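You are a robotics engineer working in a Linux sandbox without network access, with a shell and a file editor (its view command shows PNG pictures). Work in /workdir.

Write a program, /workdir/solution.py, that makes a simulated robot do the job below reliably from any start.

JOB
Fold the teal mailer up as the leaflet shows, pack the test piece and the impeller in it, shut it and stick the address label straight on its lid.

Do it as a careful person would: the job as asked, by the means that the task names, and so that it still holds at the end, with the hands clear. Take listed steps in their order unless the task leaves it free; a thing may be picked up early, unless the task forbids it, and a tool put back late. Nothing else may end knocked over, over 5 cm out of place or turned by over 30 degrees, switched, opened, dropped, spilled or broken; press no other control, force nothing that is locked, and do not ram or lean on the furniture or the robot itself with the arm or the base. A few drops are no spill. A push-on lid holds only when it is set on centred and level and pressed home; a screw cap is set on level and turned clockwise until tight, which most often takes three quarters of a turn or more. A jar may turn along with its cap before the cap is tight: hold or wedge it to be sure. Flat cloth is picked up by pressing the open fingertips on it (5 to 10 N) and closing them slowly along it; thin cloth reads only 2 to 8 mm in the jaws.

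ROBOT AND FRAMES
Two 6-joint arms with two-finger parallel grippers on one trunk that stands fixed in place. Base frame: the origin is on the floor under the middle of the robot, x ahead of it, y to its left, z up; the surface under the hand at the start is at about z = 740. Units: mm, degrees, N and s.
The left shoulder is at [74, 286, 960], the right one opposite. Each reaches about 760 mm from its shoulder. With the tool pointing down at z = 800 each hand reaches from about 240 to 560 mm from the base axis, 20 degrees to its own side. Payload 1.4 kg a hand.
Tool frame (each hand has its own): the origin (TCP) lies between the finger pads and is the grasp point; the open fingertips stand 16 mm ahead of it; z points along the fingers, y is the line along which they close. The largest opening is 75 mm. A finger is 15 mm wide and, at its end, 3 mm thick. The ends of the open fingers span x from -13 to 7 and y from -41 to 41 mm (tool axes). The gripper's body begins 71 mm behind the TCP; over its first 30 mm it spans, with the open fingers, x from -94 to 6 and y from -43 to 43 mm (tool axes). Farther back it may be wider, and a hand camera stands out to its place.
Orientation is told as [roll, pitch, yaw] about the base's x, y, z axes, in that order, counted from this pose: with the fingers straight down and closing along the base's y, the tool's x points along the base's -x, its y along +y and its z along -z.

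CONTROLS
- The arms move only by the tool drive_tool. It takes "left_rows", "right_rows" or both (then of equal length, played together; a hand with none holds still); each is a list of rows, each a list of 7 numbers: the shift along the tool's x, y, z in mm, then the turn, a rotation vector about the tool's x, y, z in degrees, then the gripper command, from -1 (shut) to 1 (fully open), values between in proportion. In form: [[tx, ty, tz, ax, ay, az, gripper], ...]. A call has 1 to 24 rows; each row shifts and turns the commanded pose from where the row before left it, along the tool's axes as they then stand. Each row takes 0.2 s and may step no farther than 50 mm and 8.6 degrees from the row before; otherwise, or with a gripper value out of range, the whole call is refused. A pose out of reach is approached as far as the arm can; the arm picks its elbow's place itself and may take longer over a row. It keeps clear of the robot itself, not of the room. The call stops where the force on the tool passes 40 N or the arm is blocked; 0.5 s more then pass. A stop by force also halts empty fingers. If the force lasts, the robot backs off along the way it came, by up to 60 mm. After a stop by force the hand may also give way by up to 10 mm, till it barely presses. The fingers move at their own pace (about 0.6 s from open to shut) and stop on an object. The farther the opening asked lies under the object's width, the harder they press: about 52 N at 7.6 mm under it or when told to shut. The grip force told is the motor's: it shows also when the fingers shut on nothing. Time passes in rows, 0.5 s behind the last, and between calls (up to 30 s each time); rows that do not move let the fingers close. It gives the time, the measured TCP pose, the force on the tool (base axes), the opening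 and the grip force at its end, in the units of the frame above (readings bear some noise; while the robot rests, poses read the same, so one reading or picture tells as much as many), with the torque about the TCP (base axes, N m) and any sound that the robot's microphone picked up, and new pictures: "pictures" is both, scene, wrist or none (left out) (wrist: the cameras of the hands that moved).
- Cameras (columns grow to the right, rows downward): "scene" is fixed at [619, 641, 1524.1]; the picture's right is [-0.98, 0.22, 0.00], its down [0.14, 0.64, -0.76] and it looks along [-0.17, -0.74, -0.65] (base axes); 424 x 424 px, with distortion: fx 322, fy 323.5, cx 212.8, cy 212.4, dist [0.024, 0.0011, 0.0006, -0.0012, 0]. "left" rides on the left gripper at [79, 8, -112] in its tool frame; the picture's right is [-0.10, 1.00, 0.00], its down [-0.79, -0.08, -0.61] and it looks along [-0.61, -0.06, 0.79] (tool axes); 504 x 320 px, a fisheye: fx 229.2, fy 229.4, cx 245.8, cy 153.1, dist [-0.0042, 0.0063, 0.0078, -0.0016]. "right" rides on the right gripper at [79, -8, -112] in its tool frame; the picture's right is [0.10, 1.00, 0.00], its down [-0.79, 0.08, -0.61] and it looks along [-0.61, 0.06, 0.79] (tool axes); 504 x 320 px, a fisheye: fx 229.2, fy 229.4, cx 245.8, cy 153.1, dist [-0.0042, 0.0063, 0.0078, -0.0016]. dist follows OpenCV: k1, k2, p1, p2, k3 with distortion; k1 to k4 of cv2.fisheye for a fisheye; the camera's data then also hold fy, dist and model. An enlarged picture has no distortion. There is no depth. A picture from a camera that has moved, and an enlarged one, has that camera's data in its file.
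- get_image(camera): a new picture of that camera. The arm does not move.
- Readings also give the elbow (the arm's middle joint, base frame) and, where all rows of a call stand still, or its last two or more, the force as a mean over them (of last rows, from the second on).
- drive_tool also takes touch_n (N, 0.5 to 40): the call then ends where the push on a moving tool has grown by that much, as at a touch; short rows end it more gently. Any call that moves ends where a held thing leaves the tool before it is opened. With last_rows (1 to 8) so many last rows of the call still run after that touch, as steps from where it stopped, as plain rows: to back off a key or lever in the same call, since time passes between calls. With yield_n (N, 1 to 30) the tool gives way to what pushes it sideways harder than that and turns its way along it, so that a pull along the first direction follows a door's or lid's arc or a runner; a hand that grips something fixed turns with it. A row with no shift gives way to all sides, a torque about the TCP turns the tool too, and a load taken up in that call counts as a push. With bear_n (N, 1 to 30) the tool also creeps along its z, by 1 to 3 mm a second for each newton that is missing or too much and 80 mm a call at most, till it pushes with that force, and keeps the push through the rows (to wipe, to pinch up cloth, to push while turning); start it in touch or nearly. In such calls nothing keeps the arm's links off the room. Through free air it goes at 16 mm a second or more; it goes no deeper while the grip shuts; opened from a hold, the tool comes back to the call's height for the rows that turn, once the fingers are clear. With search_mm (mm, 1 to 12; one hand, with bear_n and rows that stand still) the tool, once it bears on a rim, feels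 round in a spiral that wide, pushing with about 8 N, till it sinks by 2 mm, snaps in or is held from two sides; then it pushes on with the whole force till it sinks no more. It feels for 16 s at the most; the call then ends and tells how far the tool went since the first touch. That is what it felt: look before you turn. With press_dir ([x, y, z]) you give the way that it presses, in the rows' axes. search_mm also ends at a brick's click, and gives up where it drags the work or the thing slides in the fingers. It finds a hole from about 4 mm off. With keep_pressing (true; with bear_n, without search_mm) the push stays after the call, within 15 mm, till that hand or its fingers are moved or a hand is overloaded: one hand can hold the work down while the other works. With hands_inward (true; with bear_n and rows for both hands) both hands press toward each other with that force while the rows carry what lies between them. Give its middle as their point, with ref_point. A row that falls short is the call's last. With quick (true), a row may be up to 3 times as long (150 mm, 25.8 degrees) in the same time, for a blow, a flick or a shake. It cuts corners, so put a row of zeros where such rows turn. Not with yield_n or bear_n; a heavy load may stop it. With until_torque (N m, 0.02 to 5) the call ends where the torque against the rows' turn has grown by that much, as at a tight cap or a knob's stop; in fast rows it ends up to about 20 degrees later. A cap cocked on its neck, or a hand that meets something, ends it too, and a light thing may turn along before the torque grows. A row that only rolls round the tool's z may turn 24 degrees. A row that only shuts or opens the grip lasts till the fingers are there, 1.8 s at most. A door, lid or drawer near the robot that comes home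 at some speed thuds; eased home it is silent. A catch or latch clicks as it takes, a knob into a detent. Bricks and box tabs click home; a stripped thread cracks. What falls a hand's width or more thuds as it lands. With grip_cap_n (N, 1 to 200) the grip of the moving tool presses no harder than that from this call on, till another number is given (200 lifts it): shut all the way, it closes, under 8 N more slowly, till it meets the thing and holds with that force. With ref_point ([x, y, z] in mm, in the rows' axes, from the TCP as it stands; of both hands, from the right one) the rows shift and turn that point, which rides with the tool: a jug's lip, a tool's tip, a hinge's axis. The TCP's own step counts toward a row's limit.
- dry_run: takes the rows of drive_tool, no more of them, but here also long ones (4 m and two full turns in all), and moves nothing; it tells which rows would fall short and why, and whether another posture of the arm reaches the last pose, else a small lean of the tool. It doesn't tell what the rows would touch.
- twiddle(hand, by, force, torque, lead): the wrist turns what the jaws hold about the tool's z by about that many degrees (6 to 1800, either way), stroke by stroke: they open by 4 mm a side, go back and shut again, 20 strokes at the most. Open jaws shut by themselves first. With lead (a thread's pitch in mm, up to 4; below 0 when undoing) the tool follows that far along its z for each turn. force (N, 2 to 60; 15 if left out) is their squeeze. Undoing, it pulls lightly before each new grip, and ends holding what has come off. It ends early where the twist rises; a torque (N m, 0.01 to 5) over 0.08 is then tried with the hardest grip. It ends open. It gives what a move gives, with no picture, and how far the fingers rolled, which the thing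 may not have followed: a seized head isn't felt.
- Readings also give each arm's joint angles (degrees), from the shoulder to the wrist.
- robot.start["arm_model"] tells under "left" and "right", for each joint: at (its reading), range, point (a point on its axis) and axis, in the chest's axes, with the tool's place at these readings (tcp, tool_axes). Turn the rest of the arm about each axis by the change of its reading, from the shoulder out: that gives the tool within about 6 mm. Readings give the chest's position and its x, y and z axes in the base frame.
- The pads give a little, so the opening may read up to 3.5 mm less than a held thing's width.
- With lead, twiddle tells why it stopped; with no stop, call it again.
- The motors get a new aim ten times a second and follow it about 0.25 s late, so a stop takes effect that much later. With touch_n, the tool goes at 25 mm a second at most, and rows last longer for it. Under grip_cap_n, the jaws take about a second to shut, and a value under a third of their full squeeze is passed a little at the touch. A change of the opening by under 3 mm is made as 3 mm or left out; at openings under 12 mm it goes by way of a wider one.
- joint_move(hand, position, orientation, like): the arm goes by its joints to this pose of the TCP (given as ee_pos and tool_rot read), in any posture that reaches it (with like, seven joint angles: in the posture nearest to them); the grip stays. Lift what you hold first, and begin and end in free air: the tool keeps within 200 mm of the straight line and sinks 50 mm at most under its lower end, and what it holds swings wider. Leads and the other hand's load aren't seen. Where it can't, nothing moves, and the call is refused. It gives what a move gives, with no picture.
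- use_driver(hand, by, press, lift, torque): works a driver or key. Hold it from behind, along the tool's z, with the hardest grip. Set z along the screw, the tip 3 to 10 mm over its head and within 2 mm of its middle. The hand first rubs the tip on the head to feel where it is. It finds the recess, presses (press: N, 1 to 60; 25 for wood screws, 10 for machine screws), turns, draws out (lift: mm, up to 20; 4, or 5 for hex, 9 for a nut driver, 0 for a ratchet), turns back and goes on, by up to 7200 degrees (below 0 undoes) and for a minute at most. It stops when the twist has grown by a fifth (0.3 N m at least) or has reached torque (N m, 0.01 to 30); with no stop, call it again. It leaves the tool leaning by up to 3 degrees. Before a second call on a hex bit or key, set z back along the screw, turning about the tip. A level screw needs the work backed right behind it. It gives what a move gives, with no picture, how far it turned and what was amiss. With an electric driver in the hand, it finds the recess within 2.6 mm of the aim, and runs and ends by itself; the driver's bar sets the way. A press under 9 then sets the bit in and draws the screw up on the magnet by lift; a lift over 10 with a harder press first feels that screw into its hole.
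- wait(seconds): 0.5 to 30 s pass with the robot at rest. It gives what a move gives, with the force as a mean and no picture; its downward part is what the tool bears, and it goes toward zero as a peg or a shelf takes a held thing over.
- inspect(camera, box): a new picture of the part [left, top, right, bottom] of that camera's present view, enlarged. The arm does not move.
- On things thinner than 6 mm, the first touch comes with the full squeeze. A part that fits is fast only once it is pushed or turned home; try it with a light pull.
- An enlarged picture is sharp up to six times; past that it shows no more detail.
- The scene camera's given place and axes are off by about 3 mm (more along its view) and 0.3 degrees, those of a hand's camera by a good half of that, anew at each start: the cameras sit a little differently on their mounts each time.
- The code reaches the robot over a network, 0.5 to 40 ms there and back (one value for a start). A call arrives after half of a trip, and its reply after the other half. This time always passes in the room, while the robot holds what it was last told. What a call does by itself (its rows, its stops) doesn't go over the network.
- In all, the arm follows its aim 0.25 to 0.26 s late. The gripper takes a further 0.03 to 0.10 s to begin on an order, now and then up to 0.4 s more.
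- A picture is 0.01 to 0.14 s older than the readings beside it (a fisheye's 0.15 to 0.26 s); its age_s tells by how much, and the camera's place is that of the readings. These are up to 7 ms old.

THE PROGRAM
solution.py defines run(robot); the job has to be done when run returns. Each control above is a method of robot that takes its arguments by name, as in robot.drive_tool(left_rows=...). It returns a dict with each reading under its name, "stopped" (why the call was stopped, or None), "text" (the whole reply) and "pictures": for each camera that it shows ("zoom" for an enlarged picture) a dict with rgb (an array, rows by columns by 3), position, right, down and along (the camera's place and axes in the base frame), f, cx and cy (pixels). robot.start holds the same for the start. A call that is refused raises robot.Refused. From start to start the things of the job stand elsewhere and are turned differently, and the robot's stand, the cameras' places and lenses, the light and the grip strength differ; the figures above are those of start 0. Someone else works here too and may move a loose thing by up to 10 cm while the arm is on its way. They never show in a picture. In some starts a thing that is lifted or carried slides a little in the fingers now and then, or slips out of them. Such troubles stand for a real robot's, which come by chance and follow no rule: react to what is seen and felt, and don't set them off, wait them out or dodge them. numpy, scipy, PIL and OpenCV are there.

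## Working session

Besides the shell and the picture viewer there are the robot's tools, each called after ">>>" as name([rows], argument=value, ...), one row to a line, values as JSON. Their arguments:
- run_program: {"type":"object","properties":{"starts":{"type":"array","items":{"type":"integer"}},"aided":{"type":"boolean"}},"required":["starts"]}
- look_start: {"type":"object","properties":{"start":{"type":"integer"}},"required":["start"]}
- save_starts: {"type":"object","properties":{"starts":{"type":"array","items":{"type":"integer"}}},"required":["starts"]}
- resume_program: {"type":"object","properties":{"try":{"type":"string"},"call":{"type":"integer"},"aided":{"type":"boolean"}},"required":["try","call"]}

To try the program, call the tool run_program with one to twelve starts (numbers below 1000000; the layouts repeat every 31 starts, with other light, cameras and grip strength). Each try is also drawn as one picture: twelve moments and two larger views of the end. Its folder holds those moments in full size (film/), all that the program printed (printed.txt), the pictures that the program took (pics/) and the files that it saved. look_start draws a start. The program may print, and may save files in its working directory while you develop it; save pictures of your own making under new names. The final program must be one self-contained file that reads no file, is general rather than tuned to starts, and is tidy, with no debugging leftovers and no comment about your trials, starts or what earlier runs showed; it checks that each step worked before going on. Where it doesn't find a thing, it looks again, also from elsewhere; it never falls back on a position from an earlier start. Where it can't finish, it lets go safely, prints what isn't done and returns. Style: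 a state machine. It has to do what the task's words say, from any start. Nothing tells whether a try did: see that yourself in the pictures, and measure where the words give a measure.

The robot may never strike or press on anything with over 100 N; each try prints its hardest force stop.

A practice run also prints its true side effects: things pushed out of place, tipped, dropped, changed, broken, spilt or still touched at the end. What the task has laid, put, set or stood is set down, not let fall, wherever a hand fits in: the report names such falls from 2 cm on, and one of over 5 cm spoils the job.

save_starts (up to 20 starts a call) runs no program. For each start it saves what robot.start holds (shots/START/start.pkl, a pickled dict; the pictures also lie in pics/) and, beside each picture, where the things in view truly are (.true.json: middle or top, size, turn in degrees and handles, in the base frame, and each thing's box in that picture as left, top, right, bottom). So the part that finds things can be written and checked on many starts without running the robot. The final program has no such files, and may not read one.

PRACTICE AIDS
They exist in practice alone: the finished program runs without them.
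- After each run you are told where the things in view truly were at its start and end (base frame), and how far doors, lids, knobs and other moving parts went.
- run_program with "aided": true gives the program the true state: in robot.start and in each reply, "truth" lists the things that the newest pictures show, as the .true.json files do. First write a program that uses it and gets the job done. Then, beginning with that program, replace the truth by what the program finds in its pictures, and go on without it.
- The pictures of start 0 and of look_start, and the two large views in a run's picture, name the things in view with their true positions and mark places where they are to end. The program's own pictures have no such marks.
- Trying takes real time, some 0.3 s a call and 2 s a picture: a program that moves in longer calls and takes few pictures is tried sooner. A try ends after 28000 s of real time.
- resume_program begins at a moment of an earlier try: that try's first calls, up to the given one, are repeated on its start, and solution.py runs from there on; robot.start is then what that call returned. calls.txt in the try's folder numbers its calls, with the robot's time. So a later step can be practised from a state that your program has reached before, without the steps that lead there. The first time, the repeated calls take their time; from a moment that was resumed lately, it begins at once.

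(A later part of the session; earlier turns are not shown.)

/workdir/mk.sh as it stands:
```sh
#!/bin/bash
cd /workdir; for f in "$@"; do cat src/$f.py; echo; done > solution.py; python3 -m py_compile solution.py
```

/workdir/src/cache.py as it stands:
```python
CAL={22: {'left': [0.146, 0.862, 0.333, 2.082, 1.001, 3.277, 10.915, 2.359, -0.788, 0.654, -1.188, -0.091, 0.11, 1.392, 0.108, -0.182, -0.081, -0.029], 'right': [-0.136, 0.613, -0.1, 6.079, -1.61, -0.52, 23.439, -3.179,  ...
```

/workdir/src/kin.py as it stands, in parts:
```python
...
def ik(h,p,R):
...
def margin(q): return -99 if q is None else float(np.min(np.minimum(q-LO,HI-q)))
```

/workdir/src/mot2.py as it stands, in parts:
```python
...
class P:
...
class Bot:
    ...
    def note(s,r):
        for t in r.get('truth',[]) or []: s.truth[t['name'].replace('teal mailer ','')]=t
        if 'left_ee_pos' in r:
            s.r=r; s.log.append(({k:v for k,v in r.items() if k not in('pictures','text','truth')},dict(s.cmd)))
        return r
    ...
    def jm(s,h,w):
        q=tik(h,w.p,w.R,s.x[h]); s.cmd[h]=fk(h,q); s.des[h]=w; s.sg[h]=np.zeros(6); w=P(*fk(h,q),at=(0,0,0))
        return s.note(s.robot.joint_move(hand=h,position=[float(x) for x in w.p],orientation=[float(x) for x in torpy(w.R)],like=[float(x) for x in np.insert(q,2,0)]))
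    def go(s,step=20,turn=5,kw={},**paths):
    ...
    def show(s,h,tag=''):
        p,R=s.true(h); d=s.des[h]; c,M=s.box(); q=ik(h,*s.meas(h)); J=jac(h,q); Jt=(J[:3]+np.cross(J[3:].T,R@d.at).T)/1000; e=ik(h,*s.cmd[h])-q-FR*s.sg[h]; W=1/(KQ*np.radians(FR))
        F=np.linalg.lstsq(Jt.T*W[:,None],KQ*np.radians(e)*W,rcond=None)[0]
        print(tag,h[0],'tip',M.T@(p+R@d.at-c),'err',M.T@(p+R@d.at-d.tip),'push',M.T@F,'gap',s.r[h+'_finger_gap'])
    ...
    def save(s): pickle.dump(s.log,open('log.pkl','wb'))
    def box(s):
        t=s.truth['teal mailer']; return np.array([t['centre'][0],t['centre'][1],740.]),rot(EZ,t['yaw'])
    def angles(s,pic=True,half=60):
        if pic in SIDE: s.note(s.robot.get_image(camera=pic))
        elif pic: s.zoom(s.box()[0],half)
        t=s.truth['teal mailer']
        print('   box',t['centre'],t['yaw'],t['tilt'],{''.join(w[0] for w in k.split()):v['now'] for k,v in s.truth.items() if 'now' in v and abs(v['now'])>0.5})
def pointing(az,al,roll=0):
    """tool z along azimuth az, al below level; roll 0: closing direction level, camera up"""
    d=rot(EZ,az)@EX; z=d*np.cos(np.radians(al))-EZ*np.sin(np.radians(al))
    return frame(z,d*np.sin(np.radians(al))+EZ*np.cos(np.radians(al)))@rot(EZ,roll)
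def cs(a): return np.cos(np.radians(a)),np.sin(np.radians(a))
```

```bash
cd /workdir && cat src/cache.py && cat src/vis0.py && cat mont.py && cat tab.py && python3 tab.py
```

```text
CAL={22: {'left': [0.146, 0.862, 0.333, 2.082, 1.001, 3.277, 10.915, 2.359, -0.788, 0.654, -1.188, -0.091, 0.11, 1.392, 0.108, -0.182, -0.081, -0.029], 'right': [-0.136, 0.613, -0.1, 6.079, -1.61, -0.52, 23.439, -3.179, -5.722, -0.661, -0.752, -0.088, -0.613, -0.807, -4.054, -0.122, -0.208, 0.003]}, 25: {'left': [0.03, 0.66, -0.102, -0.146, 0.594, 2.85, -1.62, 1.716, 1.959, 0.444, -0.475, -0.019, -0.069, 0.964, -3.714, 0.201, -0.164, -0.023], 'right': [0.313, 0.413, 0.028, -2.057, 1.728, -1.97, -7.236, 2.038, 1.502, -0.218, -0.384, 0.2, -0.052, -0.468, -2.915, -0.028, -0.102, -0.007]}, 8: {'left': [-0.123, 0.598, 0.003, -1.004, -1.351, 0.875, -2.711, 3.869, 1.094, 0.518, -0.563, 0.08, 0.79, 1.93, -1.891, 0.105, -0.01, -0.02], 'right': [-0.212, 0.417, -0.355, -2.235, -0.315, -2.656, -11.816, 3.96, 1.303, -0.632, -0.394, -0.137, 1.119, 0.936, -2.976, -0.018, -0.201, -0.022]}}
import cv2
from scipy.ndimage import map_coordinates
def project(cam,X,pose=None):
    c,A=pose if pose is not None else campose(cam)
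    d=(np.asarray(X,float)-c)@A; x,y,z=d[...,0],d[...,1],d[...,2]; k=cam.get('dist')
    if cam.get('model')=='fisheye':
        r=np.hypot(x,y)+1e-9; t=np.arctan2(r,z); t2=t*t
        s=t*(1+t2*(k[0]+t2*(k[1]+t2*(k[2]+t2*k[3]))))/r; u,v=x*s,y*s
    else:
        z=np.maximum(z,1e-3); u,v=x/z,y/z
        if k is not None:
            r2=u*u+v*v; s=1+r2*(k[0]+r2*(k[1]+r2*k[4]))
            u,v=u*s+2*k[2]*u*v+k[3]*(r2+2*u*u),v*s+k[2]*(r2+2*v*v)+2*k[3]*u*v
    return np.stack([cam['f']*u+cam['cx'],cam.get('fy',cam['f'])*v+cam['cy']],-1)
def campose(cam):
    A=np.stack([cam['right'],cam['down'],cam['along']],1); U,_,V=np.linalg.svd(A)
    return np.array(cam['position'],float),U@V
HALF=[(0,-109.5),(5.5,-111),(9.5,-115),(11,-120.5),(91,-120.5),(91,-118.3),(119,-116.2),(143.3,-102),(143.3,-64),(139.5,-60),None,(144,-58.4),(157.8,-58.4),(157.8,-54.3),(225.5,-51),(225.5,-42),None,(225.5,-17),(225.5,17),None,(225.5,42),(225.5,51),(157.8,54.3),(157.8,58.4),(144,58.4),None,(139.5,60),(143.3,64),(143.3,102),(119,116),(97,117.8),None,(95,125.4),(100.3,127.8),(109.5,134.2),(118.5,143.1),(130,158.3),(137,169.5),(137,204.5),(83.5,224),(83.5,231),(78,231),(78,265.5),(76.4,273.7),(71.9,280.7),(64.5,285.9),(56,287.6),(0,287.6)]
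def outline(step=4):
    P=[];N=[]
    for a,b in zip(HALF,HALF[1:]):
        if a is None or b is None: continue
        a,b=np.array(a,float),np.array(b,float); L=np.linalg.norm(b-a); n=max(1,int(L/step)); t=(b-a)/L
        for k in range(n):
            p=a+(b-a)*(k+.5)/n
            for s in (1,-1): P.append([s*p[0],p[1],3]); N.append([s*t[1],-t[0],0])
    return np.array(P),np.array(N)
def tealness(rgb):
    a=cv2.GaussianBlur(rgb.astype('f4'),(0,0),.7)
    d=(a[...,1]+a[...,2])/2-a[...,0]
    return d,d/((a[...,1]+a[...,2])/2+a[...,0]+20)
def gripper_mask(cam,p,R,gap):
    m=np.zeros(cam['rgb'].shape[:2],'u1'); g=gap/2
    parts=[[(x,s*y,z) for x,y,z in ((7,g,16),(7,g+3,16),(-5,g,16),(-5,g+3,16),(7,g+24,-50),(7,g+24,-70),(7,g,-70),(-94,g,-60),(-94,g+24,-60),(-50,g,-28))] for s in (1,-1)]
    parts.append([(x,y,z) for x in (-94,7) for y in (-g-24,g+24,-43,43,0) for z in (-63,-75,-90,-130)])
    for pts in parts:
        uv=project(cam,np.array(pts)@R.T+p); cv2.fillConvexPoly(m,cv2.convexHull(uv.astype('i4')),1)
    return cv2.dilate(m,np.ones((9,9),'u1'))>0
def find_edges(maps,mask,uv,n,reach):
    d,c=maps; s=np.arange(-reach-3,reach+3.01,.5)
    Q=uv[:,None]+n[:,None]*s[None,:,None]; ij=[Q[...,1],Q[...,0]]
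    D=map_coordinates(d,ij,order=1); C=map_coordinates(c,ij,order=1); B=map_coordinates(mask.astype('f4'),ij,order=1,cval=1)>0
    k=5; ins,out=C[:,:-2*k],C[:,2*k:]; sm=s[k:-k]
    g=(D[:,k-1:-k-1]-D[:,k+1:-k+1])
    ok=(ins>.13)&(out<.5*ins)&~B[:,:-2*k]&~B[:,2*k:]
    ok[:,1:-1]&=(g[:,1:-1]>=g[:,2:])&(g[:,1:-1]>=g[:,:-2])&(g[:,1:-1]>.12*(D[:,1:-2*k-1]-D[:,2*k+1:-1])); ok[:,0]=ok[:,-1]=False
    i=np.argmin(np.where(ok,abs(sm),1e9),1); r=np.arange(len(uv)); good=ok[r,i]; i=np.clip(i,1,len(sm)-2)
    a,b,e=g[r,i-1],g[r,i],g[r,i+1]; den=a-2*b+e
    return sm[i]+np.clip(.25*(a-e)/np.where(abs(den)<1e-6,-1,den),-.5,.5),good
def fit_cam(cam,X,N,mask,sched=(30,30,20,14,8,5,3,3),prior=(8,3)):
    maps=tealness(cam['rgb']); c0,A0=campose(cam); x=np.zeros(6); piv=c0+A0[:,2]*150
    mask=mask|(cam['rgb'].max(2)<12)
    def pose(x): Rx=rv(x[3:]); return piv+x[:3]+Rx@(c0-piv),Rx@A0
    Wp=np.diag(1/np.repeat(prior,3)**2)
    for reach in sched:
        uv=project(cam,X,pose(x)); T=np.cross(N,EZ); t=project(cam,X+T,pose(x))-uv; n=np.stack([t[:,1],-t[:,0]],1); n/=np.linalg.norm(n,axis=1)[:,None]+1e-9
        n*=np.sign(np.sum(n*(project(cam,X+N,pose(x))-uv),1))[:,None]
        s,ok=find_edges(maps,mask,uv,n,reach); tg=(uv+n*s[:,None])[ok]; n=n[ok]
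        f=lambda x:np.sum((project(cam,X[ok],pose(x))-tg)*n,1)
        for it in range(3):
            r=f(x); J=np.stack([(f(x+e*.01)-r)/.01 for e in np.eye(6)],1); w=1/(1+(r/(reach/6))**2)/max(1,reach/2)**2
            H=J.T@(J*w[:,None])+Wp; x=x-np.linalg.solve(H,J.T@(w*r)+Wp@x)
    r=f(x); return pose(x),H,np.sum(abs(r)<1),np.median(abs(r))
import sys,glob,numpy as np
from PIL import Image,ImageDraw
run=sorted(glob.glob('/workdir/runs/%s*'%sys.argv[1]))[-1]
pat=sys.argv[2] if len(sys.argv)>2 else 'zoom'
fs=sorted(glob.glob(run+'/pics/*%s.png'%pat)) if pat!='film' else sorted(glob.glob(run+'/film/*.png'))
if len(sys.argv)>3: fs=eval('fs[%s]'%sys.argv[3]) if ':' in sys.argv[3] else [fs[int(i)] for i in sys.argv[3].split(',')]
nc=int(sys.argv[4]) if len(sys.argv)>4 else 4
sc=float(sys.argv[5]) if len(sys.argv)>5 else 1
ims=[Image.open(f).convert('RGB') for f in fs]; w,h=[int(x*sc) for x in ims[0].size]
M=Image.new('RGB',(w*min(nc,len(ims)),h*((len(ims)+nc-1)//nc)))
for i,(im,f) in enumerate(zip(ims,fs)):
    a=np.array(im.resize((w,h),Image.LANCZOS))/255; a=np.clip(a/np.percentile(a,99),0,1)**0.75
    im=Image.fromarray((a*255).astype('uint8')); ImageDraw.Draw(im).text((3,3),f.split('/')[-1],fill=(255,0,0)); M.paste(im,(w*(i%nc),h*(i//nc)))
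M.save('/workdir/pics/m.png'); print(len(fs),M.size)
import json,pickle,glob
for s in range(31):
    T={}
    for c in ('scene','left','right'):
        for t in json.load(open(f'shots/{s}/pics/000_{c}.true.json'))['things']:
            T[t['name']]=t
    st=pickle.load(open(f'shots/{s}/start.pkl','rb'))
    print(s, st['pictures']['scene']['position'], st['left_ee_pos'], st['right_ee_pos'])
    for n,t in T.items():
        if 'moves' not in t: print('    ',n,t.get('centre',t.get('top')),t['size'],t['yaw'])
    if s<3: print([n for n in T])
0 [ 619.   641.  1524.1] [267.0, 60.2, 955.9] [340.7, -197.8, 956.0]
     teal mailer [487.0, -158.0, 741.0] [186.0, 113.0, 3.0] 99.0
     test piece [434.0, 111.0, 749.0] [52.0, 52.0, 18.0] 162.0
     teal mailer inside [483.0, -158.0, 743.0] [142.0, 86.0] 99.0
     impeller [428.0, 209.0, 749.0] [52.0, 52.0, 18.0] -119.0
     address label [477.0, -477.0, 815.0] [60.0, 90.0, 0.0] -125.0
['teal mailer', 'test piece', 'teal mailer inside', 'impeller', 'address label', 'teal mailer lid', 'teal mailer back wall', 'teal mailer left lid wing', 'teal mailer tuck flap', 'teal mailer left back ear', 'teal mailer right lid wing', 'teal mailer right back ear', 'teal mailer left outer wall', 'teal mailer right inner wall', 'teal mailer right wall top', 'teal mailer right outer wall']
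1 [ 281.  -865.5 1439.9] [273.6, 31.7, 985.9] [314.4, -238.0, 1020.4]
     teal mailer [382.0, -144.0, 741.0] [186.0, 113.0, 3.0] -118.0
     test piece [242.0, 75.0, 749.0] [52.0, 52.0, 18.0] 118.0
     teal mailer inside [385.0, -146.0, 743.0] [142.0, 86.0] -118.0
     impeller [325.0, 183.0, 749.0] [52.0, 52.0, 18.0] 154.0
     address label [338.0, -453.0, 815.0] [60.0, 90.0, 0.0] -80.0
['teal mailer', 'test piece', 'teal mailer inside', 'impeller', 'address label', 'teal mailer left front ear', 'teal mailer right outer wall', 'teal mailer right wall top', 'teal mailer front wall', 'teal mailer right front ear', 'teal mailer right inner wall', 'teal mailer right back ear', 'teal mailer left outer wall', 'teal mailer left wall top', 'teal mailer left inner wall', 'teal mailer back wall']
2 [  -71.3 -1035.5  1689. ] [325.3, 86.1, 956.3] [294.2, -157.6, 1009.0]
     teal mailer [382.0, -26.0, 741.0] [186.0, 113.0, 3.0] -119.0
     test piece [329.0, 259.0, 749.0] [52.0, 52.0, 18.0] -117.0
     teal mailer inside [385.0, -28.0, 743.0] [142.0, 86.0] -119.0
     impeller [252.0, 141.0, 749.0] [52.0, 52.0, 18.0] 166.0
     address label [278.0, -428.0, 815.0] [60.0, 90.0, 0.0] -115.0
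['teal mailer', 'test piece', 'teal mailer inside', 'impeller', 'address label', 'teal mailer left front ear', 'teal mailer front wall', 'teal mailer left outer wall', 'teal mailer left wall top', 'teal mailer right wall top', 'teal mailer right outer wall', 'teal mailer left inner wall', 'teal mailer right inner wall', 'teal mailer right front ear', 'teal mailer right back ear', 'teal mailer left back ear']
3 [ -71.5 -988.3 1680.3] [253.7, 471.8, 976.8] [308.2, -127.6, 956.4]
     teal mailer [544.0, -1.0, 741.0] [186.0, 113.0, 3.0] 51.0
     test piece [538.0, 310.0, 749.0] [52.0, 52.0, 18.0] 69.0
     teal mailer inside [541.0, 1.0, 743.0] [142.0, 86.0] 51.0
     impeller [651.0, 234.0, 749.0] [52.0, 52.0, 18.0] 14.0
     address label [353.0, -389.0, 815.0] [60.0, 90.0, 0.0] -91.0
     label feeder [391.0, -389.0, 777.0] [120.0, 118.0, 75.0] -91.0
4 [  56.5 1074.4 1567.1] [312.1, 111.4, 955.7] [292.9, -161.9, 1011.2]
     teal mailer [378.0, -60.0, 741.0] [186.0, 113.0, 3.0] -115.0
     test piece [211.0, 80.0, 749.0] [52.0, 52.0, 18.0] -151.0
     teal mailer inside [382.0, -62.0, 743.0] [142.0, 86.0] -115.0
     impeller [397.0, 356.0, 749.0] [52.0, 52.0, 18.0] 45.0
     address label [232.0, -335.0, 815.0] [60.0, 90.0, 0.0] -112.0
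     label feeder [267.0, -349.0, 777.0] [120.0, 118.0, 75.0] -112.0
5 [ 363.4 -768.5 1551.3] [315.9, 107.3, 957.0] [316.9, -101.7, 956.2]
     teal mailer [471.0, -45.0, 741.0] [186.0, 113.0, 3.0] 19.0
     test piece [442.0, 373.0, 749.0] [52.0, 52.0, 18.0] 167.0
     teal mailer inside [469.0, -41.0, 743.0] [142.0, 86.0] 19.0
     impeller [575.0, 233.0, 749.0] [52.0, 52.0, 18.0] 153.0
     address label [368.0, -412.0, 815.0] [60.0, 90.0, 0.0] -91.0
6 [ -28.1  732.9 1372.6] [283.0, 274.9, 1022.8] [300.8, -392.3, 951.5]
     teal mailer [414.0, 79.0, 741.0] [186.0, 113.0, 3.0] -43.0
     test piece [307.0, 343.0, 749.0] [52.0, 52.0, 18.0] 15.0
     teal mailer inside [416.0, 82.0, 743.0] [142.0, 86.0] -43.0
     impeller [420.0, 390.0, 749.0] [52.0, 52.0, 18.0] 79.0
     address label [406.0, -194.0, 815.0] [60.0, 90.0, 0.0] -106.0
     label feeder [442.0, -204.0, 777.0] [120.0, 118.0, 75.0] -106.0
7 [ 155.7 -449.6 1728.5] [311.0, 539.9, 956.8] [273.6, -447.9, 1004.1]
     teal mailer [459.0, -43.0, 741.0] [186.0, 113.0, 3.0] -77.0
     test piece [604.0, 314.0, 749.0] [52.0, 52.0, 18.0] -102.0
     teal mailer inside [463.0, -42.0, 743.0] [142.0, 86.0] -77.0
     impeller [442.0, 275.0, 749.0] [52.0, 52.0, 18.0] -38.0
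     address label [572.0, -258.0, 815.0] [60.0, 90.0, 0.0] -99.0
8 [-101.4 1209.2 1990.9] [334.6, 209.2, 955.4] [322.8, -91.5, 956.1]
     teal mailer [433.0, 55.0, 741.0] [186.0, 113.0, 3.0] -97.0
     test piece [575.0, 260.0, 749.0] [52.0, 52.0, 18.0] -56.0
     teal mailer inside [437.0, 54.0, 743.0] [142.0, 86.0] -97.0
     impeller [495.0, 429.0, 749.0] [52.0, 52.0, 18.0] -89.0
     address label [418.0, -324.0, 815.0] [60.0, 90.0, 0.0] -88.0
9 [-347.6  339.8 2020.8] [266.7, 70.3, 986.8] [323.5, -229.4, 993.2]
     teal mailer [485.0, -149.0, 741.0] [186.0, 113.0, 3.0] 20.0
     test piece [357.0, 188.0, 749.0] [52.0, 52.0, 18.0] -155.0
     teal mailer inside [484.0, -146.0, 743.0] [142.0, 86.0] 20.0
     impeller [377.0, 332.0, 749.0] [52.0, 52.0, 18.0] -85.0
     address label [248.0, -429.0, 815.0] [60.0, 90.0, 0.0] -93.0
     label feeder [286.0, -431.0, 777.0] [120.0, 118.0, 75.0] -93.0
10 [ 485.   769.9 1546.8] [251.9, 471.5, 1011.4] [258.3, -86.1, 1009.4]
     teal mailer [483.0, -36.0, 741.0] [186.0, 113.0, 3.0] -130.0
     test piece [417.0, 219.0, 749.0] [52.0, 52.0, 18.0] -109.0
     teal mailer inside [486.0, -39.0, 743.0] [142.0, 86.0] -130.0
     impeller [536.0, 425.0, 749.0] [52.0, 52.0, 18.0] 169.0
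     address label [419.0, -375.0, 815.0] [60.0, 90.0, 0.0] -101.0
     label feeder [456.0, -383.0, 777.0] [120.0, 118.0, 75.0] -101.0
11 [-167.7 1278.1 1904.2] [321.3, 232.8, 1017.7] [269.0, -42.7, 1003.4]
     teal mailer [487.0, 111.0, 741.0] [186.0, 113.0, 3.0] -74.0
     test piece [302.0, 181.0, 749.0] [52.0, 52.0, 18.0] 76.0
     teal mailer inside [491.0, 112.0, 743.0] [142.0, 86.0] -74.0
     impeller [450.0, 425.0, 749.0] [52.0, 52.0, 18.0] 102.0
     address label [437.0, -255.0, 815.0] [60.0, 90.0, 0.0] -125.0
     label feeder [468.0, -277.0, 777.0] [120.0, 118.0, 75.0] -125.0
12 [ 459.9 -836.9 1370.7] [327.5, 219.0, 989.9] [268.0, -60.7, 994.2]
     teal mailer [448.0, 20.0, 741.0] [186.0, 113.0, 3.0] -118.0
     test piece [458.0, 385.0, 749.0] [52.0, 52.0, 18.0] 28.0
     teal mailer inside [452.0, 18.0, 743.0] [142.0, 86.0] -118.0
     impeller [341.0, 354.0, 749.0] [52.0, 52.0, 18.0] -39.0
     address label [530.0, -399.0, 815.0] [60.0, 90.0, 0.0] -67.0
13 [ -77.4 1107.  2041.4] [332.5, 221.5, 1002.0] [321.6, -89.5, 956.6]
     teal mailer [457.0, -4.0, 741.0] [186.0, 113.0, 3.0] -110.0
     test piece [322.0, 287.0, 749.0] [52.0, 52.0, 18.0] -118.0
     teal mailer inside [461.0, -6.0, 743.0] [142.0, 86.0] -110.0
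     impeller [412.0, 315.0, 749.0] [52.0, 52.0, 18.0] 120.0
     address label [504.0, -295.0, 815.0] [60.0, 90.0, 0.0] -115.0
14 [ 473.4  614.8 1506.3] [324.9, 76.9, 957.1] [354.1, -174.0, 956.1]
     teal mailer [422.0, -86.0, 741.0] [186.0, 113.0, 3.0] -94.0
     test piece [441.0, 224.0, 749.0] [52.0, 52.0, 18.0] -66.0
     teal mailer inside [426.0, -86.0, 743.0] [142.0, 86.0] -94.0
     impeller [590.0, 187.0, 749.0] [52.0, 52.0, 18.0] -166.0
     address label [512.0, -427.0, 815.0] [60.0, 90.0, 0.0] -69.0
15 [ 309.3  622.5 1484.1] [260.5, 81.1, 1008.8] [327.1, -221.7, 984.0]
     teal mailer [460.0, -123.0, 741.0] [186.0, 113.0, 3.0] -38.0
     test piece [482.0, 264.0, 749.0] [52.0, 52.0, 18.0] 80.0
     teal mailer inside [462.0, -119.0, 743.0] [142.0, 86.0] -38.0
     impeller [512.0, 163.0, 749.0] [52.0, 52.0, 18.0] 98.0
     address label [538.0, -399.0, 815.0] [60.0, 90.0, 0.0] -53.0
     label feeder [568.0, -376.0, 777.0] [120.0, 118.0, 75.0] -53.0
16 [ 272.6  787.1 1451. ] [323.0, 83.6, 957.0] [353.7, -174.5, 956.4]
     teal mailer [496.0, -112.0, 741.0] [186.0, 113.0, 3.0] -21.0
     test piece [252.0, 265.0, 749.0] [52.0, 52.0, 18.0] 163.0
     teal mailer inside [497.0, -109.0, 743.0] [142.0, 86.0] -21.0
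     impeller [356.0, 185.0, 749.0] [52.0, 52.0, 18.0] 95.0
     address label [366.0, -371.0, 815.0] [60.0, 90.0, 0.0] -81.0
     label feeder [403.0, -365.0, 777.0] [120.0, 118.0, 75.0] -81.0
17 [ 470.6 -670.4 1564.5] [356.3, 177.2, 956.3] [316.4, -92.6, 957.2]
     teal mailer [391.0, -22.0, 741.0] [186.0, 113.0, 3.0] 107.0
     test piece [524.0, 416.0, 749.0] [52.0, 52.0, 18.0] -47.0
     teal mailer inside [387.0, -23.0, 743.0] [142.0, 86.0] 107.0
     impeller [365.0, 285.0, 749.0] [52.0, 52.0, 18.0] -121.0
     address label [424.0, -313.0, 815.0] [60.0, 90.0, 0.0] -98.0
18 [ 360.3 -796.7 1543.1] [351.9, 180.0, 956.7] [312.1, -103.6, 957.9]
     teal mailer [467.0, 9.0, 741.0] [186.0, 113.0, 3.0] -121.0
     test piece [477.0, 294.0, 749.0] [52.0, 52.0, 18.0] -13.0
     teal mailer inside [471.0, 7.0, 743.0] [142.0, 86.0] -121.0
     impeller [593.0, 306.0, 749.0] [52.0, 52.0, 18.0] -142.0
     address label [421.0, -374.0, 815.0] [60.0, 90.0, 0.0] -121.0
19 [ 307.1 -762.7 1563.6] [268.5, 49.1, 956.4] [331.9, -213.2, 955.9]
     teal mailer [517.0, -123.0, 741.0] [186.0, 113.0, 3.0] 123.0
     test piece [402.0, 255.0, 749.0] [52.0, 52.0, 18.0] 5.0
     teal mailer inside [513.0, -125.0, 743.0] [142.0, 86.0] 123.0
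     impeller [491.0, 197.0, 749.0] [52.0, 52.0, 18.0] -116.0
     address label [471.0, -440.0, 815.0] [60.0, 90.0, 0.0] -89.0
20 [ 442.6  703.6 1496.6] [319.5, 95.3, 956.7] [348.9, -273.6, 955.4]
     teal mailer [399.0, -139.0, 741.0] [186.0, 113.0, 3.0] -120.0
     test piece [562.0, 185.0, 749.0] [52.0, 52.0, 18.0] 81.0
     teal mailer inside [402.0, -141.0, 743.0] [142.0, 86.0] -120.0
     impeller [322.0, 197.0, 749.0] [52.0, 52.0, 18.0] -26.0
     address label [450.0, -441.0, 815.0] [60.0, 90.0, 0.0] -89.0
     label feeder [488.0, -441.0, 777.0] [120.0, 118.0, 75.0] -89.0
21 [ 133.2  548.6 1463.3] [261.7, 88.4, 1019.1] [340.4, -203.2, 980.1]
     teal mailer [445.0, -101.0, 741.0] [186.0, 113.0, 3.0] -98.0
     test piece [354.0, 201.0, 749.0] [52.0, 52.0, 18.0] 148.0
     teal mailer inside [449.0, -101.0, 743.0] [142.0, 86.0] -98.0
     impeller [533.0, 251.0, 749.0] [52.0, 52.0, 18.0] 12.0
     address label [444.0, -471.0, 815.0] [60.0, 90.0, 0.0] -59.0
     label feeder [476.0, -451.0, 777.0] [120.0, 118.0, 75.0] -59.0
22 [ 152.8  920.3 1708. ] [250.8, 103.0, 1013.3] [358.6, -167.4, 955.1]
     teal mailer [433.0, -12.0, 741.0] [186.0, 113.0, 3.0] -180.0
     test piece [264.0, 212.0, 749.0] [52.0, 52.0, 18.0] 80.0
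     teal mailer inside [433.0, -16.0, 743.0] [142.0, 86.0] -180.0
     impeller [492.0, 318.0, 749.0] [52.0, 52.0, 18.0] -51.0
     address label [363.0, -390.0, 815.0] [60.0, 90.0, 0.0] -90.0
     label feeder [401.0, -390.0, 777.0] [120.0, 118.0, 75.0] -90.0
23 [ 270.5  594.7 1430.5] [251.5, 106.3, 1014.8] [343.2, -200.5, 980.6]
     teal mailer [425.0, -64.0, 741.0] [186.0, 113.0, 3.0] -169.0
     test piece [559.0, 199.0, 749.0] [52.0, 52.0, 18.0] -43.0
     teal mailer inside [426.0, -68.0, 743.0] [142.0, 86.0] -169.0
     impeller [382.0, 186.0, 749.0] [52.0, 52.0, 18.0] 21.0
     address label [389.0, -424.0, 815.0] [60.0, 90.0, 0.0] -84.0
     label feeder [427.0, -420.0, 777.0] [120.0, 118.0, 75.0] -84.0
24 [ 262.9 -126.4 1894.6] [272.7, 31.3, 956.6] [348.3, -254.1, 956.0]
     teal mailer [429.0, -151.0, 741.0] [186.0, 113.0, 3.0] -44.0
     test piece [437.0, 186.0, 749.0] [52.0, 52.0, 18.0] 166.0
     teal mailer inside [432.0, -148.0, 743.0] [142.0, 86.0] -44.0
     impeller [559.0, 206.0, 749.0] [52.0, 52.0, 18.0] -120.0
     address label [328.0, -479.0, 815.0] [60.0, 90.0, 0.0] -129.0
     label feeder [358.0, -503.0, 777.0] [120.0, 118.0, 75.0] -129.0
25 [ 122.8 -760.8 1429.2] [347.6, 186.3, 956.3] [317.0, -100.3, 955.9]
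     teal mailer [441.0, -7.0, 741.0] [186.0, 113.0, 3.0] -135.0
     test piece [365.0, 272.0, 749.0] [52.0, 52.0, 18.0] -104.0
     teal mailer inside [444.0, -10.0, 743.0] [142.0, 86.0] -135.0
     impeller [399.0, 166.0, 749.0] [52.0, 52.0, 18.0] -94.0
     address label [392.0, -359.0, 815.0] [60.0, 90.0, 0.0] -114.0
26 [ 663.2 -822.3 1500.7] [320.9, 81.1, 956.9] [321.9, -228.3, 956.0]
     teal mailer [468.0, -130.0, 741.0] [186.0, 113.0, 3.0] -94.0
     test piece [385.0, 198.0, 749.0] [52.0, 52.0, 18.0] 23.0
     teal mailer inside [472.0, -130.0, 743.0] [142.0, 86.0] -94.0
     impeller [577.0, 120.0, 749.0] [52.0, 52.0, 18.0] -146.0
     address label [544.0, -428.0, 815.0] [60.0, 90.0, 0.0] -60.0
27 [  90.7  790.8 1392.2] [289.7, 165.8, 981.1] [285.1, -423.5, 985.9]
     teal mailer [442.0, 0.0, 741.0] [186.0, 113.0, 3.0] -81.0
     test piece [318.0, 324.0, 749.0] [52.0, 52.0, 18.0] 45.0
     teal mailer inside [446.0, 1.0, 743.0] [142.0, 86.0] -81.0
     impeller [357.0, 427.0, 749.0] [52.0, 52.0, 18.0] 162.0
     address label [530.0, -287.0, 815.0] [60.0, 90.0, 0.0] -92.0
     label feeder [568.0, -288.0, 777.0] [120.0, 118.0, 75.0] -92.0
28 [ -127.2 -1293.   1785.9] [258.7, 76.9, 991.6] [247.8, -112.4, 1024.0]
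     teal mailer [403.0, -131.0, 741.0] [186.0, 113.0, 3.0] -24.0
     test piece [361.0, 319.0, 749.0] [52.0, 52.0, 18.0] -159.0
     teal mailer inside [404.0, -127.0, 743.0] [142.0, 86.0] -24.0
     impeller [253.0, 183.0, 749.0] [52.0, 52.0, 18.0] 18.0
     address label [346.0, -308.0, 815.0] [60.0, 90.0, 0.0] -115.0
     label feeder [381.0, -324.0, 777.0] [120.0, 118.0, 75.0] -115.0
29 [ 214.7 -744.5 1433.4] [354.5, 181.2, 956.4] [304.4, -137.1, 1013.3]
     teal mailer [457.0, -7.0, 741.0] [186.0, 113.0, 3.0] -140.0
     test piece [401.0, 240.0, 749.0] [52.0, 52.0, 18.0] 51.0
     teal mailer inside [460.0, -10.0, 743.0] [142.0, 86.0] -140.0
     impeller [262.0, 139.0, 749.0] [52.0, 52.0, 18.0] 80.0
     address label [313.0, -268.0, 815.0] [60.0, 90.0, 0.0] -112.0
     label feeder [349.0, -283.0, 777.0] [120.0, 118.0, 75.0] -112.0
30 [ -20.  1208.  1853.5] [314.2, 108.7, 956.2] [311.6, -118.2, 956.1]
     teal mailer [438.0, 6.0, 741.0] [186.0, 113.0, 3.0] -160.0
     test piece [399.0, 198.0, 749.0] [52.0, 52.0, 18.0] 127.0
     teal mailer inside [439.0, 2.0, 743.0] [142.0, 86.0] -160.0
     impeller [481.0, 263.0, 749.0] [52.0, 52.0, 18.0] -89.0
     address label [348.0, -408.0, 815.0] [60.0, 90.0, 0.0] -121.0
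```

View /workdir/start0/pics/000_scene.png

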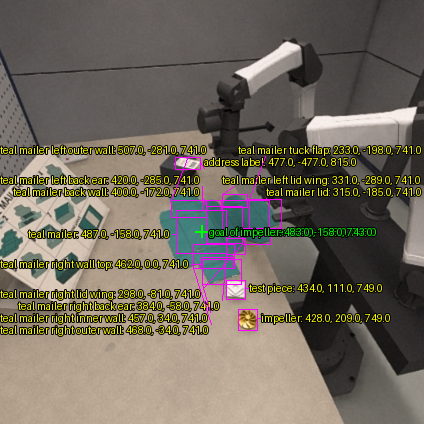

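```bash
cd /workdir && ls pics runs runs/015_start22 runs/015_start22/pics runs/015_start22/film && cat runs/015_start22/printed.txt | head -50
```

```text
pics:
m.png
m0.png
m1.png
rect.npy

runs:
002_start1
004_start3
005_start6
006_start24
007_start23
008_start23
009_start23
010_start27
011_start27
012_start22
013_start10
014_start22
014_start25
014_start8
015_start22

runs/015_start22:
calls.txt
film
film.png
log.pkl
pics
printed.txt
solution.py

runs/015_start22/film:
00_0s.png
01_0s.png
02_6s.png
03_6s.png
04_6s.png
05_6s.png
06_12s.png
07_12s.png
08_12s.png
09_12s.png
10_16s.png
11_16s.png

runs/015_start22/pics:
000_left.json
000_left.png
000_right.json
000_right.png
000_scene.json
000_scene.png
009_left.json
009_left.png
011_left.json
011_left.png
013_left.json
013_left.png
016_left.json
016_left.png
018_left.json
018_left.png
020_left.json
020_left.png
 r tip [50.3 42.5 13.9] err [ 0.3  2.5 -1.1] push [ 0.1 -0.2  0.4] gap 0.0
 r tip [54.5 43.7  1. ] err [ 4.5  3.7 -2. ] push [-0.2 -0.1 -8.8] gap 0.0
 l tip [ -28.8 -127.9    7.8] err [ 1.2 -0.9 -0.2] push [-0.2  0.1  0.3] gap 0.0
 l tip [ -29.2 -126.8    0.6] err [ 0.8 -1.8  0.6] push [-0.2  0.5 -1.3] gap 0.0
 l tip [ -30.3 -120.5    1.4] err [-0.3  3.5  1.4] push [-0.   2.2 -0.7] gap 0.0
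   box [433.0, -13.0, 742.0] 180.0 0 {}
5 l tip [ -28.7 -114.3    6.9] err [1.3 8.9 1.3] push [-0.4  0.9  1.6] gap 0.0
   box [433.0, -13.0, 742.0] 180.0 0 {}
10 l tip [ -30.6 -112.3   12.7] err [-0.6 10.2  1.5] push [0.  0.4 1.8] gap 0.0
   box [433.0, -13.0, 742.0] 180.0 0 {}
20 l tip [ -30.9 -110.    21. ] err [-0.9  9.7 -0.9] push [0.2 0.4 1.3] gap 0.0
   box [433.0, -13.0, 742.0] 180.0 0 {}
30 l tip [ -28.  -105.9   28.7] err [ 2.   9.  -3.3] push [0.  0.1 1.4] gap 0.0
   box [433.0, -13.0, 742.0] 180.0 0 {}
off l tip [ -30.5 -135.3   18.6] err [-0.5  0.7 -1.4] push [ 0.5 -0.1 -0.7] gap 0.0
   box [433.0, -13.0, 742.0] 180.0 0 {}
```

```bash
cd /workdir && cat > src/e4.py <<'EOF'
def run(robot):
    b=Bot(robot,CAL[22]); b.strict=False; c,M=b.box(); yaw=b.truth['teal mailer']['yaw']
    W=lambda *a: c+M@np.array(a,float)
    RL=pointing(80,55,180); H=(50,40)
    b.jm('right',P(W(*H,80),RL))
    b.go(right=[P(W(*H,40),RL,-1),P(W(*H,15),RL)])
    b.go(right=[P(W(*H,3),RL),P(W(*H,3),RL,F=(0,0,-15))]); b.show('right')
    h='left'; X=35; d=M@[0,1,0]; gap=30; first=True
    for al,push,down in ((85,4,3),(72,4,3),(55,4,2),(40,4,1.5)):
        for roll in (-90,90):
            R=pointing(yaw+90,al,roll)
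            if margin(ik(h,P(W(X,-135,0),R).p,R))>5: break
        at=(1,-np.sign(R[2,1])*gap/2,16); Q=lambda p,g=None,F=(0,0,0):P(p,R,g,F,at)
        print('variant',al,push,down,roll)
        if first: b.jm(h,Q(W(X,-135,70))); first=False
        b.go(left=[Q(W(X,-135,30),gap/37.5-1),Q(W(X,-127,8))])
        b.go(left=[Q(W(X,-126,0)),Q(W(X,-126,0),F=(0,0,-down))],step=3); b.show(h)
        b.go(left=[Q(W(X,-121,0),F=(0,0,-down)),Q(W(X,-121,0),F=push*d+[0,0,-down])],step=3); b.show(h); b.angles(h)
        for a in (8,20):
            co,si=cs(a); b.go(left=[Q(W(X,-56.5-64*co,64*si),F=M@[0,push*co+.5*si,-push*si+.5*co])],step=4); b.show(h,a); b.angles(h)
        b.go(left=[Q(W(X,-125,22)),Q(W(X,-140,25))],step=10); b.angles(h)
    b.save()
EOF
./mk.sh kin mot2 cache e4
```

```text
(no output)
```

>>> run_program(starts=[22], aided=true)

```text
start 22: the program ran to its end; ended at 36 s after 44 calls; force stops 0; side effects: sp box is still touched; picture: runs/016_start22/film.png
truly, at the start (base frame, mm): teal mailer middle [433.0, -12.0, 741.0], turned -180.0 degrees; test piece middle [264.0, 212.0, 749.0], turned 80.0 degrees; teal mailer inside top [433.0, -16.0, 743.0], turned -180.0 degrees; impeller middle [492.0, 318.0, 749.0], turned -51.0 degrees; address label middle [363.0, -390.0, 815.0], turned -90.0 degrees; teal mailer right lid wing middle [328.0, -187.0, 741.0], turned to 0.0 degrees (shut 90.0, open 0.0); teal mailer lid middle [433.0, -187.0, 741.0], turned to -0.0 degrees (shut 90.0, open 0.0); teal mailer right back ear middle [318.0, -99.0, 741.0], turned to 0.0 degrees (shut 90.0, open 0.0); teal mailer back wall middle [433.0, -100.0, 741.0], turned to -0.0 degrees (shut 90.0, open 0.0); teal mailer tuck flap middle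 [433.0, -269.0, 741.0], turned to -0.0 degrees (shut 90.0, open 0.0); teal mailer right outer wall middle [308.0, -12.0, 741.0], turned to -0.0 degrees (shut 90.0, open 0.0); teal mailer left lid wing middle [538.0, -187.0, 741.0], turned to 0.0 degrees (shut 90.0, open 0.0); teal mailer right front ear middle [318.0, 74.0, 741.0], turned to -0.0 degrees (shut 90.0, open 0.0); label feeder middle [401.0, -390.0, 777.0], turned -90.0 degrees; teal mailer right wall top middle [273.0, -12.0, 741.0], turned to 0.0 degrees (shut 90.0, open 0.0); teal mailer right inner wall middle [239.0, -12.0, 741.0], turned to 0.0 degrees (shut 90.0, open 0.0)
truly, at the end (base frame, mm): teal mailer middle [433.0, -14.0, 741.0], turned 180.0 degrees; test piece middle [264.0, 212.0, 749.0], turned 80.0 degrees; teal mailer inside top [433.0, -18.0, 743.0], turned 180.0 degrees; impeller middle [492.0, 318.0, 749.0], turned -51.0 degrees; address label middle [363.0, -390.0, 815.0], turned -90.0 degrees; teal mailer back wall middle [433.0, -102.0, 742.0], turned to 0.0 degrees (shut 90.0, open 0.0); teal mailer right back ear middle [318.0, -100.0, 742.0], turned to 0.1 degrees (shut 90.0, open 0.0); teal mailer front wall middle [433.0, 74.0, 742.0], turned to 0.7 degrees (shut 90.0, open 0.0); teal mailer right outer wall middle [308.0, -13.0, 742.0], turned to 0.2 degrees (shut 90.0, open 0.0); teal mailer right front ear middle [318.0, 73.0, 742.0], turned to -0.0 degrees (shut 90.0, open 0.0); teal mailer right wall top middle [273.0, -13.0, 742.0], turned to -0.0 degrees (shut 90.0, open 0.0); teal mailer right lid wing middle [327.0, -188.0, 742.0], turned to -0.0 degrees (shut 90.0, open 0.0); teal mailer lid middle [432.0, -188.0, 742.0], turned to 0.0 degrees (shut 90.0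, open 0.0); teal mailer right inner wall middle [239.0, -13.0, 742.0], turned to -0.0 degrees (shut 90.0, open 0.0); teal mailer left front ear middle [548.0, 73.0, 742.0], turned to -0.0 degrees (shut 90.0, open 0.0); teal mailer left back ear middle [548.0, -101.0, 742.0], turned to 0.1 degrees (shut 90.0, open 0.0)
truly, parts that move: teal mailer right lid wing turns from 90 (shut) to 0 (open) degrees: 0 at the start, 0 to 0 on the way, -0 at the end; teal mailer lid turns from 90 (shut) to 0 (open) degrees: -0 at the start, -0 to 0.1 on the way, 0 at the end; teal mailer right back ear turns from 90 (shut) to 0 (open) degrees: 0 at the start, 0 to 0.1 on the way, 0.1 at the end; teal mailer back wall turns from 90 (shut) to 0 (open) degrees: -0 at the start, -0 to 4 on the way, 0 at the end; teal mailer tuck flap turns from 90 (shut) to 0 (open) degrees: -0 at the start, -0 to -0 on the way, -0 at the end; teal mailer right outer wall turns from 90 (shut) to 0 (open) degrees: -0 at the start, -0 to 0.5 on the way, 0.2 at the end; teal mailer left lid wing turns from 90 (shut) to 0 (open) degrees: 0 at the start, 0 to 0 on the way, 0 at the end; teal mailer right front ear turns from 90 (shut) to 0 (open) degrees: -0 at the start, -0 to -0 on the way, -0 at the end
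 r tip [54.1 42.3  1.8] err [ 4.1  2.3 -1.2] push [ 0.3  0.9 -5.9] gap 0.0
variant 85 4 3 90
 l tip [  36.7 -128.5   -1. ] err [ 1.7 -2.5 -1. ] push [-0.1  0.2 -2.2] gap 30.4
 l tip [  34.7 -117.1    0.1] err [-0.3  3.9  0.1] push [-0.   3.2 -2. ] gap 30.8
   box [433.0, -12.0, 742.0] -180.0 0 {}
8 l tip [  34.4 -117.4    5.5] err [-0.6  2.5 -3.4] push [0.1 3.4 0.8] gap 30.8
   box [433.0, -12.0, 742.0] -180.0 1 {'bw': 0.6, 'fw': 2.2}
20 l tip [  34.4 -117.4   17.7] err [-0.6  0.2 -4.2] push [0.3 3.5 0.8] gap 30.8
   box [433.0, -13.0, 745.0] -180.0 4 {'bw': 4.0, 'fw': 4.4}
   box [433.0, -13.0, 741.0] -180.0 0 {'fw': 0.6}
variant 72 4 3 90
 l tip [  37.  -129.2   -0.2] err [ 2.  -2.2 -0.2] push [ 0.   0.2 -2.6] gap 30.4
 l tip [  33.9 -118.3    1. ] err [-1.1  3.7  1. ] push [ 0.2  2.9 -1.6] gap 30.8
   box [433.0, -13.0, 741.0] -180.0 0 {}
8 l tip [  33.5 -118.1    6. ] err [-1.5  2.8 -2.9] push [0.4 2.8 1.9] gap 30.8
   box [433.0, -13.0, 742.0] -180.0 1 {'bw': 0.6, 'fw': 2.3}
20 l tip [  31.5 -102.    22.9] err [-3.5 15.6  1. ] push [0.1 0.3 1.8] gap 30.4
   box [433.0, -13.0, 741.0] -180.0 0 {'fw': 0.9}
   box [433.0, -13.0, 741.0] -180.0 0 {'fw': 0.9}
variant 55 4 2 90
 l tip [  36.4 -129.     1. ] err [ 1.4 -2.   1. ] push [-0.   1.  -3.3] gap 30.4
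 l tip [  34.9 -118.5    1.8] err [-0.1  3.5  1.8] push [-0.3  3.4 -2.1] gap 30.6
   box [433.0, -13.0, 742.0] -180.0 0 {'fw': 0.6}
8 l tip [  35.  -114.1   11.8] err [-0.   6.8  2.9] push [-0.   2.7 -0.8] gap 30.4
   box [433.0, -13.0, 741.0] 180.0 0 {'fw': 1.0}
20 l tip [  34.7 -106.6   24. ] err [-0.3 11.   2.1] push [0.1 0.4 0.4] gap 30.4
   box [433.0, -13.0, 741.0] 180.0 0 {'fw': 1.0}
   box [433.0, -13.0, 741.0] 180.0 0 {'fw': 1.0}
variant 40 4 1.5 90
 l tip [  39.5 -129.5    2. ] err [ 4.5 -2.5  2. ] push [-0.8  1.9 -2.9] gap 30.4
 l tip [  37.7 -120.     2.2] err [2.7 3.  2.2] push [-0.   2.5 -1. ] gap 30.4
   box [433.0, -14.0, 741.0] 180.0 0 {'fw': 0.8}
8 l tip [  40.7 -115.4   11.7] err [5.7 6.5 2.8] push [-0.5  1.1  0.8] gap 30.4
   box [433.0, -14.0, 741.0] 180.0 0 {'fw': 0.7}
20 l tip [  41.6 -111.3   22.9] err [6.6 7.3 1. ] push [-0.3  0.3  0.5] gap 30.4
   box [433.0, -14.0, 741.0] 180.0 0 {'fw': 0.7}
   box [433.0, -14.0, 741.0] 180.0 0 {'fw': 0.7}
```

```bash
cd /workdir && cat > src/e4.py <<'EOF'
def run(robot):
    b=Bot(robot,CAL[22]); b.strict=False; c,M=b.box(); yaw=b.truth['teal mailer']['yaw']
    W=lambda *a: c+M@np.array(a,float)
    RL=pointing(80,45,180); H=(20,-38)
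    b.jm('right',P(W(*H,80),RL))
    b.go(right=[P(W(*H,40),RL,-1),P(W(*H,15),RL)])
    b.go(right=[P(W(*H,2),RL),P(W(*H,2),RL,F=(0,0,-15))]); b.show('right')
    h='left'; X=35; d=M@[0,1,0]; gap=30; first=True
    for al,push,down,angs in ((85,5,3,(8,16,25)),(85,5,3,(10,20,30,45))):
        for roll in (-90,90):
            R=pointing(yaw+90,al,roll)
            if margin(ik(h,P(W(X,-135,0),R).p,R))>5: break
        at=(1,-np.sign(R[2,1])*gap/2,16); Q=lambda p,g=None,F=(0,0,0):P(p,R,g,F,at)
        print('variant',al,push,down,roll)
        if first: b.jm(h,Q(W(X,-135,70))); first=False
        b.go(left=[Q(W(X,-135,30),gap/37.5-1),Q(W(X,-127,8))])
        b.go(left=[Q(W(X,-126,0)),Q(W(X,-126,0),F=(0,0,-down))],step=3); b.show(h)
        b.go(left=[Q(W(X,-119,0),F=(0,0,-down)),Q(W(X,-119,0),F=push*d+[0,0,-down])],step=3); b.show(h); b.angles(h)
        for a in angs:
            co,si=cs(a); T=1.5; b.go(left=[Q(W(X,-54.5-64*co,64*si),F=M@[0,push*co+T*si,-push*si+T*co])],step=4); b.show(h,a); b.angles(h)
        b.go(left=[Q(W(X,-125,64*si)),Q(W(X,-140,64*si))],step=10); b.angles(h)
        b.note(robot.wait(seconds=5)); b.angles(h)
    b.save()
EOF
./mk.sh kin mot2 cache e4
```

```text
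(no output)
```

>>> run_program(starts=[22], aided=true)

```text
start 22: the program ran to its end; ended at 36 s after 34 calls; force stops 0; side effects: sp box is still touched; picture: runs/017_start22/film.png
truly, at the start (base frame, mm): teal mailer middle [433.0, -12.0, 741.0], turned -180.0 degrees; test piece middle [264.0, 212.0, 749.0], turned 80.0 degrees; teal mailer inside top [433.0, -16.0, 743.0], turned -180.0 degrees; impeller middle [492.0, 318.0, 749.0], turned -51.0 degrees; address label middle [363.0, -390.0, 815.0], turned -90.0 degrees; teal mailer right lid wing middle [328.0, -187.0, 741.0], turned to 0.0 degrees (shut 90.0, open 0.0); teal mailer lid middle [433.0, -187.0, 741.0], turned to -0.0 degrees (shut 90.0, open 0.0); teal mailer right back ear middle [318.0, -99.0, 741.0], turned to 0.0 degrees (shut 90.0, open 0.0); teal mailer back wall middle [433.0, -100.0, 741.0], turned to -0.0 degrees (shut 90.0, open 0.0); teal mailer tuck flap middle [433.0, -269.0, 741.0], turned to -0.0 degrees (shut 90.0, open 0.0); teal mailer right outer wall middle [308.0, -12.0, 741.0], turned to -0.0 degrees (shut 90.0, open 0.0); teal mailer left lid wing middle [538.0, -187.0, 741.0], turned to 0.0 degrees (shut 90.0, open 0.0); teal mailer right front ear middle [318.0, 74.0, 741.0], turned to -0.0 degrees (shut 90.0, open 0.0); label feeder middle [401.0, -390.0, 777.0], turned -90.0 degrees; teal mailer right wall top middle [273.0, -12.0, 741.0], turned to 0.0 degrees (shut 90.0, open 0.0); teal mailer right inner wall middle [239.0, -12.0, 741.0], turned to 0.0 degrees (shut 90.0, open 0.0)
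truly, at the end (base frame, mm): teal mailer middle [433.0, -13.0, 741.0], turned -180.0 degrees; test piece middle [264.0, 212.0, 749.0], turned 80.0 degrees; teal mailer inside top [433.0, -17.0, 743.0], turned -180.0 degrees; impeller middle [492.0, 318.0, 749.0], turned -51.0 degrees; teal mailer front wall middle [433.0, 75.0, 741.0], turned to 0.0 degrees (shut 90.0, open 0.0); teal mailer right outer wall middle [308.0, -13.0, 741.0], turned to 0.0 degrees (shut 90.0, open 0.0); teal mailer right front ear middle [318.0, 73.0, 742.0], turned to 0.0 degrees (shut 90.0, open 0.0); teal mailer back wall middle [433.0, -101.0, 741.0], turned to -0.0 degrees (shut 90.0, open 0.0); teal mailer right wall top middle [273.0, -13.0, 742.0], turned to -0.0 degrees (shut 90.0, open 0.0); teal mailer right back ear middle [318.0, -100.0, 742.0], turned to 0.0 degrees (shut 90.0, open 0.0); teal mailer left outer wall middle [558.0, -12.0, 742.0], turned to 0.1 degrees (shut 90.0, open 0.0); teal mailer left front ear middle [548.0, 74.0, 742.0], turned to 0.0 degrees (shut 90.0, open 0.0); teal mailer right inner wall middle [239.0, -14.0, 742.0], turned to -0.0 degrees (shut 90.0, open 0.0); teal mailer left back ear middle [548.0, -99.0, 742.0], turned to 0.0 degrees (shut 90.0, open 0.0); teal mailer left wall top middle [593.0, -12.0, 742.0], turned to -0.0 degrees (shut 90.0, open 0.0); teal mailer lid middle [434.0, -187.0, 742.0], turned to 0.0 degrees (shut 90.0, open 0.0)
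truly, parts that move: teal mailer right lid wing turns from 90 (shut) to 0 (open) degrees: 0 at the start, 0 to 0 on the way, 0 at the end; teal mailer lid turns from 90 (shut) to 0 (open) degrees: -0 at the start, -0 to -0 on the way, 0 at the end; teal mailer right back ear turns from 90 (shut) to 0 (open) degrees: 0 at the start, 0 to 0 on the way, 0 at the end; teal mailer back wall turns from 90 (shut) to 0 (open) degrees: -0 at the start, -0 to -0 on the way, -0 at the end; teal mailer tuck flap turns from 90 (shut) to 0 (open) degrees: -0 at the start, -0 to -0 on the way, -0 at the end; teal mailer right outer wall turns from 90 (shut) to 0 (open) degrees: -0 at the start, -0 to -0 on the way, 0 at the end; teal mailer left lid wing turns from 90 (shut) to 0 (open) degrees: 0 at the start, 0 to 0 on the way, 0 at the end; teal mailer right front ear turns from 90 (shut) to 0 (open) degrees: -0 at the start, -0 to -0 on the way, 0 at the end
 r tip [ 22.9 -35.5   2.8] err [2.9 2.5 0.8] push [-0.3 -0.2 -6. ] gap 0.0
variant 85 5 3 90
 l tip [  34.9 -127.5   -0.7] err [-0.1 -1.5 -0.7] push [ 0.1  0.2 -2.2] gap 30.4
 l tip [  34.1 -116.6    0.2] err [-0.9  2.4  0.2] push [ 0.   4.7 -3.1] gap 30.8
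   box [433.0, -12.0, 741.0] -180.0 0 {}
8 l tip [  33.9 -116.7    6.3] err [-1.1  1.2 -2.7] push [0.1 5.  0.7] gap 30.8
   box [433.0, -12.0, 741.0] -180.0 0 {'fw': 4.2}
16 l tip [  33.9 -115.8   12.1] err [-1.1  0.2 -5.5] push [0.3 4.9 1.3] gap 30.8
   box [433.0, -12.0, 741.0] -180.0 0 {'fw': 9.6}
25 l tip [ 33.6 -93.1  27.8] err [-1.4 19.4  0.8] push [-0.3  1.8  1.4] gap 30.2
   box [433.0, -12.0, 741.0] -180.0 0 {}
   box [433.0, -12.0, 741.0] -180.0 0 {}
   box [433.0, -12.0, 741.0] -180.0 0 {}
variant 85 5 3 90
 l tip [  33.6 -125.9   -0.8] err [-1.4  0.1 -0.8] push [ 0.3 -0.1 -2.4] gap 30.4
 l tip [  33.  -117.3   -0.1] err [-2.   2.7 -0.1] push [ 0.1  4.6 -3.4] gap 30.8
   box [433.0, -13.0, 741.0] -180.0 0 {}
10 l tip [  32.7 -117.1    7.9] err [-2.3  1.4 -3.2] push [0.5 4.7 1.7] gap 30.8
   box [433.0, -13.0, 741.0] -180.0 0 {'fw': 6.3}
20 l tip [ 34.2 -93.7  24.2] err [-0.8 21.9  2.3] push [-0.6  1.6  1. ] gap 30.4
   box [433.0, -13.0, 741.0] -180.0 0 {}
30 l tip [ 34.3 -92.3  26.2] err [-0.7 18.7 -5.8] push [0.1 1.  3. ] gap 30.4
   box [433.0, -13.0, 741.0] -180.0 0 {}
45 l tip [ 33.8 -97.5  32.4] err [ -1.2   3.3 -12.9] push [0.7 2.7 5. ] gap 30.0
   box [433.0, -13.0, 741.0] -180.0 0 {}
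   box [433.0, -13.0, 741.0] -180.0 0 {}
   box [433.0, -13.0, 741.0] -180.0 0 {}
```

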